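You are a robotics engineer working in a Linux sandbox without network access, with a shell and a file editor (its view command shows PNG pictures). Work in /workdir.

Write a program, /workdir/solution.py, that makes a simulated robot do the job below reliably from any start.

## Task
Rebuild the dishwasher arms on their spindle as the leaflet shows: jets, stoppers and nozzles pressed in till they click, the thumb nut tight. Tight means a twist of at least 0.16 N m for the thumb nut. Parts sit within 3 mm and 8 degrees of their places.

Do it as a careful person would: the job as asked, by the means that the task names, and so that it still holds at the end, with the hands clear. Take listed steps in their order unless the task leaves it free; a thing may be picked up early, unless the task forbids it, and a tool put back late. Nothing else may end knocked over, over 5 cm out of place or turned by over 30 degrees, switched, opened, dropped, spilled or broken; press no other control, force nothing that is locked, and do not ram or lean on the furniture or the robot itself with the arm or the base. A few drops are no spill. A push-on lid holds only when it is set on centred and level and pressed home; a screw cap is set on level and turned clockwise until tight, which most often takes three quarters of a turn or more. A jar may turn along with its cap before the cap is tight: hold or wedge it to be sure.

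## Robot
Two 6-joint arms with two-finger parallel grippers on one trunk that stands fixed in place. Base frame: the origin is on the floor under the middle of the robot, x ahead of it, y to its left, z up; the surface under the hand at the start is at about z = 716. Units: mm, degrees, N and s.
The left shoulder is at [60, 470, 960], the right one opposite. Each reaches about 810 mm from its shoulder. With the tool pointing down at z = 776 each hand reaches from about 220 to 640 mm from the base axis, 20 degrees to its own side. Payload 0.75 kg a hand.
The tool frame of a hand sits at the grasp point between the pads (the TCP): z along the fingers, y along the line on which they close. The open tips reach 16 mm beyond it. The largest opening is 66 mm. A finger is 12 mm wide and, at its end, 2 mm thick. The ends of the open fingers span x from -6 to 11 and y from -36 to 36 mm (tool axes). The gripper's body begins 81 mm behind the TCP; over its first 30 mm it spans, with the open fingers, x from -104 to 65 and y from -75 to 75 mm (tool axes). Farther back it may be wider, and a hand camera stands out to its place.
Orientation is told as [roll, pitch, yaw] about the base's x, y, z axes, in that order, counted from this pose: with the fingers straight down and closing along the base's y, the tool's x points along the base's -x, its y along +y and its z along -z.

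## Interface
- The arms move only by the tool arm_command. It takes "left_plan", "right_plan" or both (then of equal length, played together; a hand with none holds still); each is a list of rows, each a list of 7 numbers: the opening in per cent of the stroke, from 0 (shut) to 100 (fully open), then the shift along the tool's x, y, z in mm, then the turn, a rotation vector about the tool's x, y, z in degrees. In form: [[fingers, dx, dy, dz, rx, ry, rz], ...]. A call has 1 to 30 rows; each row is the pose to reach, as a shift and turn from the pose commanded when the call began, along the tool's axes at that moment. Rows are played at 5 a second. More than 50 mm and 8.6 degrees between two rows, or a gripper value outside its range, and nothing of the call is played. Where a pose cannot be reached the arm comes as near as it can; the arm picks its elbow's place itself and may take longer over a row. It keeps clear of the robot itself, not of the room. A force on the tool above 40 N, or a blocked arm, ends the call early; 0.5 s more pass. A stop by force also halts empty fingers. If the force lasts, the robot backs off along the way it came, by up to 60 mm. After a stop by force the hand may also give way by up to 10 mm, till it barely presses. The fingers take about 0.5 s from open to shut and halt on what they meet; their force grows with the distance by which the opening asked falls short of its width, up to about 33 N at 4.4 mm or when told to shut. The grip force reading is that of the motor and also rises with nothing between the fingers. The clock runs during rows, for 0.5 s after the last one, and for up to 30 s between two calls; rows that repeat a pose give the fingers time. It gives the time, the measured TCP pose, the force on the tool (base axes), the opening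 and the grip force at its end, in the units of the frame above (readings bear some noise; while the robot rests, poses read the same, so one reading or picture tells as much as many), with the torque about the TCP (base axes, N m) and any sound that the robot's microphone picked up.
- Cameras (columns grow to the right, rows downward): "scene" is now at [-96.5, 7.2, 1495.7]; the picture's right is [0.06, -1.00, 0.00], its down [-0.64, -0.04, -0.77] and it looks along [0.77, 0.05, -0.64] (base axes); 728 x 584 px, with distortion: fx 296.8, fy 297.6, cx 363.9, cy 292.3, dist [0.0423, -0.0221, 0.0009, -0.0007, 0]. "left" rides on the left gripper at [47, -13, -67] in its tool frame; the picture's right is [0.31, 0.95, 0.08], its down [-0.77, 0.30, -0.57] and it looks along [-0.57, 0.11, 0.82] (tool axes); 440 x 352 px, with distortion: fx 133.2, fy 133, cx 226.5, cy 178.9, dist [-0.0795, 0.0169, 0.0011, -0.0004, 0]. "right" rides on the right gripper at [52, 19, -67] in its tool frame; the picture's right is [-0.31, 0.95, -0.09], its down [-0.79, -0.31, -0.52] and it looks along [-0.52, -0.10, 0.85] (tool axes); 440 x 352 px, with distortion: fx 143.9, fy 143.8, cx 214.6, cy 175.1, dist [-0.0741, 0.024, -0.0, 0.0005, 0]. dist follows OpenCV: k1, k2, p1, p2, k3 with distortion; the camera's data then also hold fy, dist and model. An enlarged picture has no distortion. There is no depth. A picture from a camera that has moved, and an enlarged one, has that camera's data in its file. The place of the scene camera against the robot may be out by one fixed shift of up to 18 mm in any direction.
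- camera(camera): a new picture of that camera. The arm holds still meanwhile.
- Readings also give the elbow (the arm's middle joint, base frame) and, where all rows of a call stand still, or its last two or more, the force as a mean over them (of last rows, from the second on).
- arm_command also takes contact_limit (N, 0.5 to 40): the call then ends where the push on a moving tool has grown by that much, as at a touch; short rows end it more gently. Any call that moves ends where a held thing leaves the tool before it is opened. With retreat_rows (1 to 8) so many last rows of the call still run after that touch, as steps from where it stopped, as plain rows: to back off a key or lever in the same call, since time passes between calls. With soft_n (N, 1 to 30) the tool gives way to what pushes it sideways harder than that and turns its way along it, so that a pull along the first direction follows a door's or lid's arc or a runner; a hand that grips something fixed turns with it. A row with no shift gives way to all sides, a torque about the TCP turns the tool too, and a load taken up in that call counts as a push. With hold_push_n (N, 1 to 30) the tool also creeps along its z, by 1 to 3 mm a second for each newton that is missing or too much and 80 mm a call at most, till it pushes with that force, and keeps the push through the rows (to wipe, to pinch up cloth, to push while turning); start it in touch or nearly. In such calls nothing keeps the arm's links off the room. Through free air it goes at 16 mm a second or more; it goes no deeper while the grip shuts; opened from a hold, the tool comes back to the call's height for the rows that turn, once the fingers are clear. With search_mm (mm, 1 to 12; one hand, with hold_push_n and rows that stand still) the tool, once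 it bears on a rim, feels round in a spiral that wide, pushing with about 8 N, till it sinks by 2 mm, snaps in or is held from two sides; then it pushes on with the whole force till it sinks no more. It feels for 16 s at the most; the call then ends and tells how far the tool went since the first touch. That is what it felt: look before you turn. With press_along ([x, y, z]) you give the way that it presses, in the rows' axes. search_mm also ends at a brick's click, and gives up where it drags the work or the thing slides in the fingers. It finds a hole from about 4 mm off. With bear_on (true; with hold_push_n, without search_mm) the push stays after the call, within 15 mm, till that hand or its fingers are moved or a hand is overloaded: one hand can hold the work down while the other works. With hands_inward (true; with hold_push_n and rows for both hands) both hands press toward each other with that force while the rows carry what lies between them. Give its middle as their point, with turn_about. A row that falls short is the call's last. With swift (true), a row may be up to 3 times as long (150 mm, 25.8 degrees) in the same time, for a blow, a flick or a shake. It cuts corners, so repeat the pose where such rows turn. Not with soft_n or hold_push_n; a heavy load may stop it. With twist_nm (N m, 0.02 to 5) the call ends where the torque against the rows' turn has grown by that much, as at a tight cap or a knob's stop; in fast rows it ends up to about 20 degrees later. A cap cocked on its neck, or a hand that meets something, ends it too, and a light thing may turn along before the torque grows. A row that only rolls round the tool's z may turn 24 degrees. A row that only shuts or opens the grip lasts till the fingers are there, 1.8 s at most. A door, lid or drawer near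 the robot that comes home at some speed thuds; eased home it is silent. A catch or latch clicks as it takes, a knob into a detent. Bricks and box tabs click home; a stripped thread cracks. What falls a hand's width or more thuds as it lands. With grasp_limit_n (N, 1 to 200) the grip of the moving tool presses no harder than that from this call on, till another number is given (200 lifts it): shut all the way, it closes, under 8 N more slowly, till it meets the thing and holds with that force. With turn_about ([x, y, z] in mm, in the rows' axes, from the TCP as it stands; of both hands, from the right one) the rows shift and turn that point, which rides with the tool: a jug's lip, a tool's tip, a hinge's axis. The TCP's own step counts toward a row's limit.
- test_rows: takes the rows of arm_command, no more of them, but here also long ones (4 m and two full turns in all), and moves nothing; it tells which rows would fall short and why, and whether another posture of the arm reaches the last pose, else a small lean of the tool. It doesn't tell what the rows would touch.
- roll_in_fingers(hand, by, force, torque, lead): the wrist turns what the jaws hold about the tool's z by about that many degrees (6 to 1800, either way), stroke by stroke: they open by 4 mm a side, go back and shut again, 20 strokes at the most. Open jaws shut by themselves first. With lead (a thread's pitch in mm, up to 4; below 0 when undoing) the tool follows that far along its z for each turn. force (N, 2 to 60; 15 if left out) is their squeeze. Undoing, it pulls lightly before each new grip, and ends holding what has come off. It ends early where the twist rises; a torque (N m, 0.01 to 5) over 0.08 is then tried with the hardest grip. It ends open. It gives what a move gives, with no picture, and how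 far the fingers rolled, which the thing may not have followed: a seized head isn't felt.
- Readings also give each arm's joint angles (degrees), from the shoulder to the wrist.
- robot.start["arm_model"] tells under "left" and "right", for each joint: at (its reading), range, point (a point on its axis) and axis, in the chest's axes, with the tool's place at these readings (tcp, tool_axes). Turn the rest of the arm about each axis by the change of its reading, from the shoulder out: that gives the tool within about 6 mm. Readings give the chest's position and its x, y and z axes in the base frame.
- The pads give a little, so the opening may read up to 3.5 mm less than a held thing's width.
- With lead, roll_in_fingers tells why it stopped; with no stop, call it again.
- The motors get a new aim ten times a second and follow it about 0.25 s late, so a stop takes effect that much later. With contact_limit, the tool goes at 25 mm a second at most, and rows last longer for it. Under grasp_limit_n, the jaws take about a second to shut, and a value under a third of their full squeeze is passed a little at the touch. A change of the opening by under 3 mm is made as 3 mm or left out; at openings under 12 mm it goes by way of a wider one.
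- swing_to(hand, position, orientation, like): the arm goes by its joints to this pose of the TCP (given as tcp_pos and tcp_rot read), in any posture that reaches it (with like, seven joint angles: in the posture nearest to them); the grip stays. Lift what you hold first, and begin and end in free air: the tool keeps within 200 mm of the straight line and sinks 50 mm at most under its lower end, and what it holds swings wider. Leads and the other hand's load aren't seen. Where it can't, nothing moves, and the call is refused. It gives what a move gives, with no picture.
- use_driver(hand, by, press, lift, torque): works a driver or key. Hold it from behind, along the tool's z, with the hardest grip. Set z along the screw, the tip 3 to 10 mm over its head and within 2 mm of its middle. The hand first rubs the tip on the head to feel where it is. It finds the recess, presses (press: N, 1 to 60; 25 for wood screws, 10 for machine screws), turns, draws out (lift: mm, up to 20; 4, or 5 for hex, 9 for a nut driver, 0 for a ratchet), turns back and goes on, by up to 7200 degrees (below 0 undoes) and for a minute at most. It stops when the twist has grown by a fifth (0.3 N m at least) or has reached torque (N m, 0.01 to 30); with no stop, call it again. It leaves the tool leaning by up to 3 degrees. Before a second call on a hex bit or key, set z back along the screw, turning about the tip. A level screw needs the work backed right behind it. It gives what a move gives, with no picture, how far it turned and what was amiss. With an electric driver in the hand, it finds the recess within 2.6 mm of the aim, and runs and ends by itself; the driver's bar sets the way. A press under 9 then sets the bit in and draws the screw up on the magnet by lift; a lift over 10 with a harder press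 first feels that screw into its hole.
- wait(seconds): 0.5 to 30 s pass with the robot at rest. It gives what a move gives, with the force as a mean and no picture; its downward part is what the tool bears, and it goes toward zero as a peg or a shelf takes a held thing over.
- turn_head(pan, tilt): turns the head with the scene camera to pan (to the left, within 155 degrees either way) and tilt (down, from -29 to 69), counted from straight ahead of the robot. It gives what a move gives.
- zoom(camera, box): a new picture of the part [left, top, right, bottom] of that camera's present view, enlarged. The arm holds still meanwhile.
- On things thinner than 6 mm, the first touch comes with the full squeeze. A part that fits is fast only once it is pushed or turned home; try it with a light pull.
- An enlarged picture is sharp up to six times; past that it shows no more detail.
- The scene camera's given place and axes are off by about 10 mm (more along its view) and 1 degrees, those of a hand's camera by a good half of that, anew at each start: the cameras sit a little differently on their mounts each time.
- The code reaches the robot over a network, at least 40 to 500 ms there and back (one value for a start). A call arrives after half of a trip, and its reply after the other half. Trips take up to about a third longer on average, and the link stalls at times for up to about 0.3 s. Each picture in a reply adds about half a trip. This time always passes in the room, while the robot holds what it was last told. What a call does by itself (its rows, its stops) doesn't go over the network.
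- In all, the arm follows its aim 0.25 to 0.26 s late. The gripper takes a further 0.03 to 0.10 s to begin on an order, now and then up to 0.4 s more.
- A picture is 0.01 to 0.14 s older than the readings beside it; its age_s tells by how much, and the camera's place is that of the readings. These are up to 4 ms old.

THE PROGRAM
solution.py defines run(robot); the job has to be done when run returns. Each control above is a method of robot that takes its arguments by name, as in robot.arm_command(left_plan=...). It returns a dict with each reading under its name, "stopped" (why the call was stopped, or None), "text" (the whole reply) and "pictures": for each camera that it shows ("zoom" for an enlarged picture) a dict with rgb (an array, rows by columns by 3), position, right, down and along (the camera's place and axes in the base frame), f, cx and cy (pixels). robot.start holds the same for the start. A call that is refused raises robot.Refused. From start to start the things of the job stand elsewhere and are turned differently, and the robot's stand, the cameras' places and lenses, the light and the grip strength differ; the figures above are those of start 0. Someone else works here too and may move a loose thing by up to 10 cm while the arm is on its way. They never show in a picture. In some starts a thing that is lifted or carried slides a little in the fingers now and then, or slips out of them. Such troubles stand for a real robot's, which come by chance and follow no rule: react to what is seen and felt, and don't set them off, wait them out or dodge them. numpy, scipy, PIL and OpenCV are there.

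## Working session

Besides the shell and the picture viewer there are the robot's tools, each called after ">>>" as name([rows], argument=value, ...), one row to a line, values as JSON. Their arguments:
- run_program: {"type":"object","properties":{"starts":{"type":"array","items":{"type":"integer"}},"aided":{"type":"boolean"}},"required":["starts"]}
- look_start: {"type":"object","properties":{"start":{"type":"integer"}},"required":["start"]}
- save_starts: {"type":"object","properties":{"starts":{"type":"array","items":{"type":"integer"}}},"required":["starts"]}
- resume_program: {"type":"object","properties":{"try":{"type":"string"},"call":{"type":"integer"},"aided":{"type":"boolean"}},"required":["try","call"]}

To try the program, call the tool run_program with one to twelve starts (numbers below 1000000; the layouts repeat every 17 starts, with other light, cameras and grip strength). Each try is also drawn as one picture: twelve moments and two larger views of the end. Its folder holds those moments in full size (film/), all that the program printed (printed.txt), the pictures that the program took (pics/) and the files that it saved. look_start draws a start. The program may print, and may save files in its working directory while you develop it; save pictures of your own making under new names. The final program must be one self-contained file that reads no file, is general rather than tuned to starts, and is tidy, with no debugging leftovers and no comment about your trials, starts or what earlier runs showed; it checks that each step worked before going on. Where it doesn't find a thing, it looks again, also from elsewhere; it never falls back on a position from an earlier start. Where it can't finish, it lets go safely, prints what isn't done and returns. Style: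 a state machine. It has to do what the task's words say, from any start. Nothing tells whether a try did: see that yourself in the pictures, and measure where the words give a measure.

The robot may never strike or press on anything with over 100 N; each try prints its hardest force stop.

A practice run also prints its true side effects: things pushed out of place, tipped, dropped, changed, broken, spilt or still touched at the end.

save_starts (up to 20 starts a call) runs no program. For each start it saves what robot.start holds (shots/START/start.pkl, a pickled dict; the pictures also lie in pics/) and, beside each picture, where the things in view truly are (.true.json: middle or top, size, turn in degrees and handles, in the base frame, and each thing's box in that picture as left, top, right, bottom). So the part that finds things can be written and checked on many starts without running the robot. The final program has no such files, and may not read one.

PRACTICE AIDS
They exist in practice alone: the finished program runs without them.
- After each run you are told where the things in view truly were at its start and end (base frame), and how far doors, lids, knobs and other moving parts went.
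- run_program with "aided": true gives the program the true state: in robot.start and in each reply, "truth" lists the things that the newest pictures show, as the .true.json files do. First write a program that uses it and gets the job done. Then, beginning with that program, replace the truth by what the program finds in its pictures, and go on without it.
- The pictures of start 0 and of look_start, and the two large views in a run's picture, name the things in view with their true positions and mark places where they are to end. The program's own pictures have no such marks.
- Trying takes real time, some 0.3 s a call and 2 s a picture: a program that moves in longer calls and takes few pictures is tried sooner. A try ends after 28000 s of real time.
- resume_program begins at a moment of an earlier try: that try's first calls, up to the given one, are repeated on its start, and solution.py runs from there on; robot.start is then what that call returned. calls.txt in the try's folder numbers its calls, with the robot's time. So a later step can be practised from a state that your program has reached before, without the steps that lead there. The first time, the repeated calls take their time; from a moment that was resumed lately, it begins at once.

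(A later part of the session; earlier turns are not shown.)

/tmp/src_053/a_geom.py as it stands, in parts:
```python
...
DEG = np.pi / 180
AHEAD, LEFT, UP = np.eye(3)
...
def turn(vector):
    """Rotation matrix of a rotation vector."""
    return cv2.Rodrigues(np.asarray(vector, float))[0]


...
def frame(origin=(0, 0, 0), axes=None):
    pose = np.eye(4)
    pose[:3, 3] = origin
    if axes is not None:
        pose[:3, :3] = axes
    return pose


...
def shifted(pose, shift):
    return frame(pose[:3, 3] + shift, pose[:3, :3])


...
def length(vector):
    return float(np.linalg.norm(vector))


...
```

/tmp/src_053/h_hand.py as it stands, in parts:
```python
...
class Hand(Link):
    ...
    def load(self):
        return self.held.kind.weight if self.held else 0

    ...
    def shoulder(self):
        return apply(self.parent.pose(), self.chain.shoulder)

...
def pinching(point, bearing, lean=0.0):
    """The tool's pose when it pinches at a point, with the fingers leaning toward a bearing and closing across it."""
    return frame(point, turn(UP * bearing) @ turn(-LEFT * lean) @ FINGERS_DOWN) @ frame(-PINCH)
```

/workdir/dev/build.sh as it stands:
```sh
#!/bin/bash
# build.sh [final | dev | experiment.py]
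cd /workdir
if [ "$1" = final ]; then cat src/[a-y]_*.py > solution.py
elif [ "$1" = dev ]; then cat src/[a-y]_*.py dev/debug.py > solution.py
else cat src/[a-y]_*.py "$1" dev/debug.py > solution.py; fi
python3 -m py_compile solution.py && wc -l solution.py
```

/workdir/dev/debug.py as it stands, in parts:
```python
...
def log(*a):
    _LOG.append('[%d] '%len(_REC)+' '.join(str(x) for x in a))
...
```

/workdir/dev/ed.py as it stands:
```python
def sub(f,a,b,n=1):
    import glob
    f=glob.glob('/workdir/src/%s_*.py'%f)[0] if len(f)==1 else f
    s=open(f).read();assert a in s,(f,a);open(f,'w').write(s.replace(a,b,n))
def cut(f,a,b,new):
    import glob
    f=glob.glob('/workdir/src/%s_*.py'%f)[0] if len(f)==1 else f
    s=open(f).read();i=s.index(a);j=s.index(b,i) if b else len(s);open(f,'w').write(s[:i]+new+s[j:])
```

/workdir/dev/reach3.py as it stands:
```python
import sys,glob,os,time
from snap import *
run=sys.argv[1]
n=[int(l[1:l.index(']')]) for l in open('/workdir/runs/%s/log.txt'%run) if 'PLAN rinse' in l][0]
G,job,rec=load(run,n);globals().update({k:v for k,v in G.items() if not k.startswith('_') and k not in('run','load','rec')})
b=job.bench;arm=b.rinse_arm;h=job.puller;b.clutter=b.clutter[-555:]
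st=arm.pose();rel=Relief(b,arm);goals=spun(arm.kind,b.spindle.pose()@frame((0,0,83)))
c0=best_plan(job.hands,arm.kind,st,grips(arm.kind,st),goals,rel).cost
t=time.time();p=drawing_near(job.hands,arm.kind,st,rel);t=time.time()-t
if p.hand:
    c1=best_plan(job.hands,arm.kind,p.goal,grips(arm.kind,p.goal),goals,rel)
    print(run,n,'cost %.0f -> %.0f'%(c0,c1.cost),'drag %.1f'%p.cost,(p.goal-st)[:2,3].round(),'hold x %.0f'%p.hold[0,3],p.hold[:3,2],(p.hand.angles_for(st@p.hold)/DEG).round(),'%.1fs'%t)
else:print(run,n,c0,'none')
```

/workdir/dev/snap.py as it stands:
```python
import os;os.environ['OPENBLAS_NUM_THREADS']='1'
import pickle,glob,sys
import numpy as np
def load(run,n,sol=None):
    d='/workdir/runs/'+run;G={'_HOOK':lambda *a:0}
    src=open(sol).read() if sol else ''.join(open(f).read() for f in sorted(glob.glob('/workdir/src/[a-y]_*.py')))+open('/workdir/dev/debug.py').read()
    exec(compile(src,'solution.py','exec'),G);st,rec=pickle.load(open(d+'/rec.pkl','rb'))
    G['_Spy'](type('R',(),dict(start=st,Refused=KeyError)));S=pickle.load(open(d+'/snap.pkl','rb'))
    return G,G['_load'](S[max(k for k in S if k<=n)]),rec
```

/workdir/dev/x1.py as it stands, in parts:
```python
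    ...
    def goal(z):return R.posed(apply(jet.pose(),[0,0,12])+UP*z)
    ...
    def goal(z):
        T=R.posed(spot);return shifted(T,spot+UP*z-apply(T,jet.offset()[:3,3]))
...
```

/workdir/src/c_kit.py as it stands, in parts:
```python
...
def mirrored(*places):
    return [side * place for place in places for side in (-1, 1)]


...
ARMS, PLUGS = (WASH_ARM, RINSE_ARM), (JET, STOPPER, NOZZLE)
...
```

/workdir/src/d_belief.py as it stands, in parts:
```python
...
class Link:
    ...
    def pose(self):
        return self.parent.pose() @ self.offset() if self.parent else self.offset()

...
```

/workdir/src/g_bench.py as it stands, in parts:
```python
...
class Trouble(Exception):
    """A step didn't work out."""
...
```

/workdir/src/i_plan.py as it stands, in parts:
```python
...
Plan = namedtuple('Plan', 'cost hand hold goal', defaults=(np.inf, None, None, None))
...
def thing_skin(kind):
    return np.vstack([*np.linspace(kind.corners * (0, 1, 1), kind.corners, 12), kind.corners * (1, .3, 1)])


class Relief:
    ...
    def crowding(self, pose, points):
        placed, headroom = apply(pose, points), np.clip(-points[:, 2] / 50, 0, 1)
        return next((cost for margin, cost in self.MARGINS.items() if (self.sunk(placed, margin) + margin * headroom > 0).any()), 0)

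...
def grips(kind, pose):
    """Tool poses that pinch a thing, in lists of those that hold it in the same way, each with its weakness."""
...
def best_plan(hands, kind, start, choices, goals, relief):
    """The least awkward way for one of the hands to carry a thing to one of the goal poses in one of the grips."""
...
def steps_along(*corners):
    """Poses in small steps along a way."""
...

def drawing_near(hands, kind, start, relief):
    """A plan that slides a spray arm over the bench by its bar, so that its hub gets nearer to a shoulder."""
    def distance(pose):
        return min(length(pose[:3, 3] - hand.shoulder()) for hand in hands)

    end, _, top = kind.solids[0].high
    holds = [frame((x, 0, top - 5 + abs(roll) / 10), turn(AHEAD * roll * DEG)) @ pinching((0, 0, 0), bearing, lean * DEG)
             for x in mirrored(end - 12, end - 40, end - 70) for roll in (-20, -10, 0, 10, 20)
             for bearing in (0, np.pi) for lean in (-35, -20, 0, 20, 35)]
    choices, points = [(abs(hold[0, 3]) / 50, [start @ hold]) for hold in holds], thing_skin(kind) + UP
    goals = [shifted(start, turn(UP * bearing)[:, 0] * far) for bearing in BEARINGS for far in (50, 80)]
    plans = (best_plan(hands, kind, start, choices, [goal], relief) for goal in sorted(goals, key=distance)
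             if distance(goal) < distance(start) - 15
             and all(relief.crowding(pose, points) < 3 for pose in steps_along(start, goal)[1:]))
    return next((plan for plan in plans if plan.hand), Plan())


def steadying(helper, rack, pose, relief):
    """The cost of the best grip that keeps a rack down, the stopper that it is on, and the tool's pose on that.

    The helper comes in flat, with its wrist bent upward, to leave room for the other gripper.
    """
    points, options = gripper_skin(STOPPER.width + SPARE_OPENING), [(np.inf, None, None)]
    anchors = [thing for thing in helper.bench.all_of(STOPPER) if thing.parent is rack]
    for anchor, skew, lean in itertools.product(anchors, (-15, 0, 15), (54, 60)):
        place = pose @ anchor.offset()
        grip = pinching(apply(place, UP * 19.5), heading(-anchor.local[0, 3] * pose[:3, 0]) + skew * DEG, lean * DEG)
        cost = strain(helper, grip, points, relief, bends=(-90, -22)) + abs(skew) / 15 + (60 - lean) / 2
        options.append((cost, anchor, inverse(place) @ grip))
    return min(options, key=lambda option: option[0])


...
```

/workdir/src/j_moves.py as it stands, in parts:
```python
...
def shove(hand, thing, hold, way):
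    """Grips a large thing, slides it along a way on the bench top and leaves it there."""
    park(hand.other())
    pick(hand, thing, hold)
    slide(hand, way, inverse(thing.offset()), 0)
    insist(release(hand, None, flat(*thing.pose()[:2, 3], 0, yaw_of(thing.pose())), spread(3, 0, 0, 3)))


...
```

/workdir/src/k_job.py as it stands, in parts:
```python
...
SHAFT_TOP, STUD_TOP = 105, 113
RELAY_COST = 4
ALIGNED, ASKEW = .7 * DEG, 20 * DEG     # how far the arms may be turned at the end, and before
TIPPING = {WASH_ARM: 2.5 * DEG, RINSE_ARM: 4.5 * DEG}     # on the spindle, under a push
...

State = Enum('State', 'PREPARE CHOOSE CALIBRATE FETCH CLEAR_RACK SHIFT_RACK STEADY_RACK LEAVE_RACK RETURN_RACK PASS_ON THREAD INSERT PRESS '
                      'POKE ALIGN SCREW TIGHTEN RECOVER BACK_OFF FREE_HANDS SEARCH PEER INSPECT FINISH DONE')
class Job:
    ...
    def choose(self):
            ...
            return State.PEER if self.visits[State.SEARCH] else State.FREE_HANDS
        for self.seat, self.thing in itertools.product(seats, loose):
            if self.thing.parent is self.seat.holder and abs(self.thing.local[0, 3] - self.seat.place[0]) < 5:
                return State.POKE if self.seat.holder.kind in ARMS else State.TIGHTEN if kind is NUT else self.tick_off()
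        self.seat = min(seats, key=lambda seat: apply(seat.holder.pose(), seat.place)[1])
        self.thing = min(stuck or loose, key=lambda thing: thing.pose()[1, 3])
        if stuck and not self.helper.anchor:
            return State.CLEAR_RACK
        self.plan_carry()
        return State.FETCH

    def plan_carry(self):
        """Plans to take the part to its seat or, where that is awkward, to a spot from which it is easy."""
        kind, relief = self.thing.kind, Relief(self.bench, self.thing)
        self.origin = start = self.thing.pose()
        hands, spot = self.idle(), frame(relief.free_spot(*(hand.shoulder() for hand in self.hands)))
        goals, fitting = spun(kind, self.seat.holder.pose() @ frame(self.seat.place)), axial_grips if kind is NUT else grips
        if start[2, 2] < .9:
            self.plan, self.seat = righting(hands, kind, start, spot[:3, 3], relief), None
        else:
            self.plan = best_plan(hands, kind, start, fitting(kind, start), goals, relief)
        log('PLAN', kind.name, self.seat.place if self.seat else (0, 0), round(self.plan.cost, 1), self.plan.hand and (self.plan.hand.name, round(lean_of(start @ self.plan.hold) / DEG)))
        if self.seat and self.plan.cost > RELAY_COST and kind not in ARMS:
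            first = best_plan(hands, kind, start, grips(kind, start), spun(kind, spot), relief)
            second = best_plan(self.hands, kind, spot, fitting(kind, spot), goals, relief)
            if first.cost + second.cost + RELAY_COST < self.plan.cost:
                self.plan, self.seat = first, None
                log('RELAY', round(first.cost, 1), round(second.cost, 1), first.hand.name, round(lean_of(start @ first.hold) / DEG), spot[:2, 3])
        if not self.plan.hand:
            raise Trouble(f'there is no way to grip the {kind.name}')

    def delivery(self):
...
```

```bash
cd /workdir/dev && python3 - <<'E'
from ed import *
cut('i','def drawing_near(','def steadying(','''def bar_grips(kind, pose):
    """Grips on a spray arm away from its hub, also leaning across it. They do for sliding it."""
    end, _, top = kind.solids[0].high
    for x, roll, bearing, lean in itertools.product(mirrored(end - 12, end - 40, end - 70), range(-20, 21, 10), (0, np.pi),
                                                    [0, *mirrored(20, 35)]):
        place = frame((x, 0, top - 5 + abs(roll) / 10), turn(AHEAD * roll * DEG))
        yield abs(x) / 50, [pose @ place @ pinching((0, 0, 0), bearing, lean * DEG)]


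def drawing_near(hands, kind, start, goals, relief):
    """A plan that slides a spray arm to where its hub is easier to reach, with the cost of carrying it on to a goal."""
    best, choices, points = Plan(), list(bar_grips(kind, start)), thing_skin(kind) + UP
    for bearing, far in itertools.product(range(90, 271, 30), (50, 90)):
        spot = shifted(start, turn(UP * bearing * DEG)[:, 0] * far)
        if all(relief.crowding(pose, points) < 3 for pose in steps_along(start, spot)[1:]):
            plan = best_plan(hands, kind, start, choices, [spot], relief)
            if plan.cost < best.cost:
                farness = length(spot[:3, 3] - plan.hand.shoulder()) / 10
                cost = plan.cost + min(best_plan(hands, kind, spot, grips(kind, spot), goals, relief).cost, farness)
                best = min(best, plan._replace(cost=cost), key=lambda plan: plan.cost)
    return best


''')
E
sed -i 's/drawing_near(job.hands,arm.kind,st,rel)/drawing_near(job.hands,arm.kind,st,goals,rel)/' reach3.py
ls ../runs/05[23]*/log.txt | cut -d/ -f3 | xargs -P 8 -n 1 python3 reach3.py 2>/dev/null | sort
```

```text
052_start10 1257 cost 15 -> 5 drag 10.8 [-25. -43.] hold x 112 [-0.    0.17 -0.98] [ 25. -24.  53.  -8.  51. -53.] 32.8s
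052_start11 994 cost 10 -> 1 drag 6.1 [  0. -90.] hold x 82 [ 0. -0. -1.] [ 22. -33.  71.   3.  51. -62.] 11.1s
052_start14 1134 cost 24 -> 1 drag 8.8 [-78. -45.] hold x 82 [-0.    0.34 -0.94] [ 20. -24.  53.  -6.  43. -69.] 32.8s
052_start15 1155 cost 11 -> 1 drag 5.5 [-45. -78.] hold x 112 [-0.    0.17 -0.98] [ 21. -26.  57.  -6.  50. -51.] 52.3s
052_start2 1240 cost 8 -> 1 drag 7.1 [  0. -90.] hold x 82 [-0.  0. -1.] [ 23. -28.  60.   3.  58. -63.] 17.6s
052_start4 1165 cost 14 -> 2 drag 8.2 [-45. -78.] hold x 140 [-0.    0.17 -0.98] [ 17. -24.  54.  -5.  52. -70.] 40.2s
052_start8 954 cost 17 -> 4 drag 12.3 [-45. -78.] hold x 112 [-0.    0.17 -0.98] [ 20. -23.  49.  -2.  55. -59.] 34.3s
052_start9 1128 cost 1 -> 0 drag 4.5 [-25. -43.] hold x 82 [ 0.    0.17 -0.98] [ 20. -35.  77.  -4.  41. -55.] 38.3s
053_start17 1035 cost inf -> 10 drag 23.9 [-45. -78.] hold x 144 [-0.34  0.16 -0.93] [ 17. -20.  48.  15.  45. -81.] 30.9s
053_start20 1101 cost 18 -> 2 drag 9.6 [-45. -78.] hold x 140 [-0.    0.17 -0.98] [ 28. -24.  54.  -5.  52. -64.] 47.7s
053_start22 1074 cost 13 -> 1 drag 8.3 [  0. -90.] hold x 82 [ 0.    0.17 -0.98] [ 27. -28.  61.  -6.  49. -69.] 15.8s
053_start23 1188 cost 18 -> 2 drag 9.0 [-78. -45.] hold x 140 [-0.    0.17 -0.98] [ 18. -23.  52.  -4.  51. -68.] 44.1s
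053_start24 1075 cost 10 -> 1 drag 6.2 [-45. -78.] hold x 82 [ 0.    0.17 -0.98] [ 21. -24.  53.  -5.  52. -55.] 42.0s
053_start26 1122 cost 1 -> 0 drag 4.5 [-25. -43.] hold x 82 [-0.    0.17 -0.98] [ 20. -35.  77.  -4.  41. -55.] 42.3s
053_start30 1096 cost 31 -> 4 drag 14.0 [-45. -78.] hold x 112 [ 0.    0.34 -0.94] [ 18. -23.  51.  -4.  43. -74.] 32.1s
053_start31 1137 cost 24 -> 1 drag 9.3 [-78. -45.] hold x 112 [-0.    0.34 -0.94] [ 17. -25.  56.  -5.  41. -72.] 31.1s
053_start33 1157 cost 38 -> 16 drag 28.5 [  0. -90.] hold x 149 [-0.34  0.16 -0.93] [ 20. -22.  49.  23.  47.  91.] 29.5s
053_start35 1193 cost inf -> 7 drag 18.1 [-45. -78.] hold x 121 [-0.34  0.32 -0.88] [ 21. -21.  52.  22.  38.  86.] 25.7s
```

```bash
cd /workdir/dev && grep -n "DRAW_NEAR\|draw_near" ../src/*.py; python3 - <<'E'
from ed import *
sub('k',"""        self.plan_carry()
        return State.FETCH
""","""        return self.plan_carry()
""")
sub('k',"""        if not self.plan.hand:
            raise Trouble(f'there is no way to grip the {kind.name}')
""","""        if self.plan.cost > DRAWING_COST and kind in ARMS and self.visits[State.DRAW_NEAR] < 4:
            drawing = drawing_near(hands, kind, start, goals, relief)
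            log('PLAN draw', round(drawing.cost, 1), drawing.hand and (drawing.goal - start)[:2, 3])
            if drawing.cost < self.plan.cost:
                self.plan = drawing
                return State.DRAW_NEAR
        if not self.plan.hand:
            raise Trouble(f'there is no way to grip the {kind.name}')
        return State.FETCH

    def draw_near(self):
        \"\"\"Slides a spray arm that lies far out to where its hub is within reach.\"\"\"
        shove(self.plan.hand, self.thing, self.plan.hold, steps_along(self.thing.pose(), self.plan.goal))
        return State.CHOOSE
""")
sub('k',"RELAY_COST = 4\n","RELAY_COST, DRAWING_COST = 4, 29        # a plan that costs more may be worth a detour\n")
sub('k',"PREPARE CHOOSE CALIBRATE FETCH CLEAR_RACK","PREPARE CALIBRATE CHOOSE DRAW_NEAR FETCH CLEAR_RACK")
E
cat resume.sh; cd /workdir; grep -n 'PLAN wash\|PLAN rinse' runs/053_start31/log.txt runs/053_start22/log.txt | head; grep -n 'force stop\|328' runs/052_start13/log.txt | head -5 | cut -c1-400
```

```text
#!/bin/bash
# resume.sh (dev|experiment.py) RUN:N ...: dev build that goes on from any of these snapshots
cd /workdir; dev/build.sh $1; shift
python3 - "$@" >> solution.py <<'P'
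import pickle,base64,sys
out={}
for a in sys.argv[1:]:
    d,n=a.split(':');n=int(n);st,rec=pickle.load(open('runs/%s/rec.pkl'%d,'rb'));r=rec[n-1][2]
    key=tuple(r['right_tcp_pos']) if 'right_tcp_pos' in r else tuple(map(float,r['pictures']['zoom']['position']))
    out[key]=base64.b64encode(pickle.load(open('runs/%s/snap.pkl'%d,'rb'))[n])
print('_RESUME=%r'%out)
P
ls -la solution.py
runs/053_start31/log.txt:245:[137] PLAN wash arm (0, 0, 41) 8.7 ('right', 15)
runs/053_start31/log.txt:1772:[1137] PLAN rinse arm (0, 0, 83) 23.6 ('right', 25)
runs/053_start22/log.txt:250:[142] PLAN wash arm (0, 0, 41) 29.1 ('right', 40)
runs/053_start22/log.txt:1673:[1074] PLAN rinse arm (0, 0, 83) 12.8 ('right', 25)
369:[212] arm_ r 2 [44  3  4 13]  -> [328.9, -365.6, 812.5] F [3 1 6] w 29.3  
478:[279] arm_ r 2 [44  4 -1 12]  -> [328.1, -369.9, 813.5] F [4 0 6] w 29.3  
556:[328]    see fing:100 fing:100 spin:64 wash:0 rins:57 rack:98 thru:17 jet:78 jet:76 jet:40 stop:62 stop:64 cam [ 0.   0.1  0.3  0.1 -0.   0. ]
557:[328]    stage 9 [ 0.6 -0.   0.2]
682:[412] arm_ r 2 [43  0  0  0]  -> [496.0, -295.6, 840.2] F [-1  0 -7] w 28.5 stopped in row 1 (right hand): the force on the tool passed its limit at 328 N (the readings are from after the stop); the commanded pose is now the measured one 
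```

```bash
cd /workdir && dev/lg 052_start13 392 416 'xxxx' | cut -c1-220; python3 - <<'E'
import pickle
st,rec=pickle.load(open('/workdir/runs/052_start13/rec.pkl','rb'))
for n in (400,406,408,409,410,411,412,413):
    r=rec[n-1][2]
    print(n,rec[n-1][0],[(t['name'][:9],t['centre'],t['tilt'],t['yaw']) for t in r.get('truth',[]) if 'wash' in t['name'] or (t['size'][2]==22 and t['centre'][2]>760)])
print(rec[411][2]['text'][:900])
E
```

```text
[392] r 1 [0 1 0 6] -> [481.2 -299.9 820.6] F [3 1 5] w 16.5 
[393] see spin:88 wash:95 rins:100 jet:106 cam [0.3 -0. -0. -0. -0. -0.]
[393] stage 3 [0.2 0.2 0.3]
[393] held [0.86 -0.12 28.45] [0.01 0.01 -1.]
[394] r 1 [0 1 0 0] -> [480.4 -300.2 820.0] F [4 1 5] w 16.5 
[395] see spin:82 wash:96 rins:100 jet:106 cam [-0.3 0. 0.1 0. 0. 0.]
[395] centre 3.3 [-0.7 -0.5 2.]
[396] r 1 [0 0 0 1] -> [480.4 -300.3 819.3] F [2 1 6] w 16.5 
[397] see spin:84 wash:96 rins:100 jet:105 cam [0.1 0.1 0.1 0. -0. -0.]
[397] centre 2.0 [-0.2 -0.3 1.9]
[398] r 1 [0 0 0 1] -> [480.3 -300.3 818.3] F [4 0 6] w 16.5 
[399] see spin:90 wash:96 rins:100 jet:105 cam [-0. -0.1 -0. -0. 0. 0.]
[399] centre 0.7 [-0. -0.2 0.9]
[400] r 1 [0 0 0 1] -> [480.3 -300.3 817.4] F [3 1 5] w 16.5 
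[401] see spin:81 wash:100 rins:100 jet:100 cam [0.1 0.1 -0. 0. -0. 0.]
[401] centre -0.6 [0.1 -0.2 -0.1]
[402] r 1 [0 0 0 1] -> [480.7 -300.2 815.6] F [2 1 6] w 16.5 
[403] see spin:86 wash:99 rins:100 jet:107 cam [0. 0. 0. 0. 0. 0.]
[403] centre -1.9 [0.3 -0.1 -1.9]
[403] STATE press 578.1 real 793
[404] r 1 [0 2 0 4] -> [478.6 -300.3 813.1] F [2 0 6] w 16.5 
[405] r 1 [0 0 -1 3] -> [477.6 -300.4 809.1] F [4 1 5] w 16.5 
[406] r 1 [0 0 -1 7] -> [478.4 -300.4 803.4] F [1 1 8] w 16.5 
[407] r 1 [0 1 -1 9] -> [480.6 -300.3 802.4] F [-4 -2 16] w 16.5 
[408] see spin:80 wash:100 rins:100 jet:110 cam [0. -0.1 0.1 -0. 0. 0.]
[408] push 12 [-4.2 -2.1 16.4] [0.5 0.5 1.1] [-2.9 0.2] [1.9 -1.]
[409] r 1 [0 2 0 5] -> [481.6 -300.2 801.1] F [3 1 20] w 16.5 {'heard': 'snap'}
[410] see spin:81 wash:98 rins:100 jet:109 cam [-0.1 0.1 0.1 -0. 0. 0.1]
[410] push 16 [3.1 0.6 19.9] [0.4 0.5 -0.] [-3. 0.2] [2.1 -1.]
[410] RES pressed 16 -0.0 snap
[411] r 3 [0 -8 1 -19] -> [482.2 -300.3 801.1] F [12 5 5] w 16.5 
[412] r 2 [43 0 0 0] -> [496.0 -295.6 840.2] F [-1 0 -7] w 28.5 stopped in row 1 (right hand): the force on the tool passed its limit at 328 N (the readings are from afte
[412] TROUBLE the right arm stopped in row 1 (right hand): the force on the tool passed its limit at 328 N (the readings are from after the stop); the commanded pose is n
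[412] STATE recover 587.8 real 815
[413] wait r {'seconds': 1.0} -> [496.1 -295.6 840.7] F [-1 -1 -9] w 28.5 
[413] STATE free_hands 589.6 real 817
[414] r 15 [43 213 -84 -211] -> [314.9 -464.6 1035.6] F [8 2 6] w 28.5 
[415] swin r {'position': [313.84 -463.61 1028.31] 'orientation': [1.24 1.49 -3.85]} -> [313.7 -463.9 1028.8] F [1 -1 5] w 28.5 
[416] l 2 [0 -12 2 -2] -> [314.3 -75.1 757.4] F [-5 6 -4] w 21.5 
400 arm_command [('thrust wa', [482.0, -162.0, 765.0], 0, 131.0), ('wash arm', [483.0, -162.0, 781.0], 0, -92.0), ('wash jet', [463.0, 78.0, 744.0], 0, -47.0), ('wash jet', [333.0, -124.0, 744.0], 0, -10.0), ('wash jet', [407.0, 107.0, 744.0], 0, 89.0), ('wash jet', [420.0, 65.0, 744.0], 0, 163.0), ('wash jet', [395.0, -136.0, 744.0], 0, -71.0), ('wash jet', [478.0, -297.0, 799.0], 2, -157.0)]
406 arm_command [('thrust wa', [482.0, -162.0, 765.0], 0, 130.0), ('wash arm', [483.0, -162.0, 782.0], 3, -93.0), ('wash jet', [463.0, 78.0, 744.0], 0, -47.0), ('wash jet', [333.0, -124.0, 744.0], 0, -10.0), ('wash jet', [407.0, 107.0, 744.0], 0, 89.0), ('wash jet', [420.0, 65.0, 744.0], 0, 163.0), ('wash jet', [395.0, -136.0, 744.0], 0, -71.0), ('wash jet', [476.0, -297.0, 785.0], 2, -157.0)]
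408 zoom [('thrust wa', [482.0, -162.0, 765.0], 0, 131.0), ('wash arm', [482.0, -162.0, 782.0], 3, -92.0), ('wash jet', [463.0, 78.0, 744.0], 0, -47.0), ('wash jet', [333.0, -124.0, 744.0], 0, -10.0), ('wash jet', [407.0, 107.0, 744.0], 0, 89.0), ('wash jet', [420.0, 65.0, 744.0], 0, 163.0), ('wash jet', [395.0, -136.0, 744.0], 0, -71.0), ('wash jet', [478.0, -297.0, 784.0], 2, -157.0)]
409 arm_command [('thrust wa', [482.0, -162.0, 765.0], 0, 131.0), ('wash arm', [482.0, -162.0, 782.0], 3, -91.0), ('wash jet', [463.0, 78.0, 744.0], 0, -47.0), ('wash jet', [333.0, -124.0, 744.0], 0, -10.0), ('wash jet', [407.0, 107.0, 744.0], 0, 89.0), ('wash jet', [420.0, 65.0, 744.0], 0, 163.0), ('wash jet', [395.0, -136.0, 744.0], 0, -71.0), ('wash jet', [479.0, -297.0, 783.0], 3, -157.0)]
410 zoom [('thrust wa', [482.0, -162.0, 765.0], 0, 131.0), ('wash arm', [482.0, -162.0, 782.0], 3, -91.0), ('wash jet', [463.0, 78.0, 744.0], 0, -47.0), ('wash jet', [333.0, -124.0, 744.0], 0, -10.0), ('wash jet', [407.0, 107.0, 744.0], 0, 89.0), ('wash jet', [420.0, 65.0, 744.0], 0, 163.0), ('wash jet', [395.0, -136.0, 744.0], 0, -71.0), ('wash jet', [479.0, -297.0, 783.0], 3, -157.0)]
411 arm_command [('thrust wa', [482.0, -162.0, 765.0], 0, 131.0), ('wash arm', [482.0, -162.0, 782.0], 3, -91.0), ('wash jet', [463.0, 78.0, 744.0], 0, -47.0), ('wash jet', [333.0, -124.0, 744.0], 0, -10.0), ('wash jet', [407.0, 107.0, 744.0], 0, 89.0), ('wash jet', [420.0, 65.0, 744.0], 0, 163.0), ('wash jet', [395.0, -136.0, 744.0], 0, -71.0), ('wash jet', [480.0, -297.0, 783.0], 3, -158.0)]
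412 arm_command [('thrust wa', [482.0, -162.0, 765.0], 0, 159.0), ('wash arm', [483.0, -162.0, 782.0], 1, -41.0), ('wash jet', [463.0, 78.0, 744.0], 0, -47.0), ('wash jet', [330.0, -125.0, 744.0], 0, -11.0), ('wash jet', [407.0, 107.0, 744.0], 0, 89.0), ('wash jet', [420.0, 65.0, 744.0], 0, 163.0), ('wash jet', [392.0, -137.0, 744.0], 0, -71.0), ('wash jet', [584.0, -251.0, 788.0], 1, -109.0)]
413 wait [('thrust wa', [482.0, -162.0, 765.0], 0, 159.0), ('wash arm', [483.0, -162.0, 781.0], 0, -42.0), ('wash jet', [463.0, 78.0, 744.0], 0, -47.0), ('wash jet', [330.0, -125.0, 744.0], 0, -11.0), ('wash jet', [407.0, 107.0, 744.0], 0, 89.0), ('wash jet', [420.0, 65.0, 744.0], 0, 163.0), ('wash jet', [392.0, -137.0, 744.0], 0, -71.0), ('wash jet', [583.0, -252.0, 789.0], 0, -109.0)]
time_s: 587.8
left_tcp_pos: [313.1, -75.6, 757.5]
left_tcp_rot: [0.2, -58.0, -72.5]
left_wrist_force: [-1.4, -0.8, 4.1]
left_mean force: [0.66, -1.81, 20.89]
left_ft_torque: [0.42, 0.06, 0.03]
left_gripper_width: 21.5
left_gripper_force: 32.5
left_joint angles: [62.3, 49.1, 0.0, 96.8, -20.3, -24.8, 13.1]
left_elbow: [183.1, 235.0, 1112.0]
right_tcp_pos: [496.0, -295.6, 840.2]
right_tcp_rot: [2.4, -5.0, 20.8]
right_wrist_force: [-1.4, -0.4, -6.9]
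right_mean force: [12.95, 4.3, 7.74]
right_ft_torque: [0.19, -0.32, -0.02]
right_gripper_width: 28.5
right_gripper_force: 0.1
right_joint angles: [20.8, 28.6, 0.0, 92.8, 3.0, 53.7, -1.9]
right_elbow: [242.9, -401.0, 1195.0]
right joints allow a turn about the tool's z of: [170.0, -170.0]
chest position: [-0.1, -0.1, 960.1]
chest axes: [[1.0, 0.0, 0.0001], [0.0, 1.0, 0.0], [-0.0001, 0.0, 1.0]]
head pan, tilt: [-12.1, 52.1]
stops so far: 1, the har
```

```bash
cd /workdir && dev/build.sh dev && df -h /workdir | tail -1
```

```text
2307 solution.py
/dev/vda        252G   11G   72G  13% /
```

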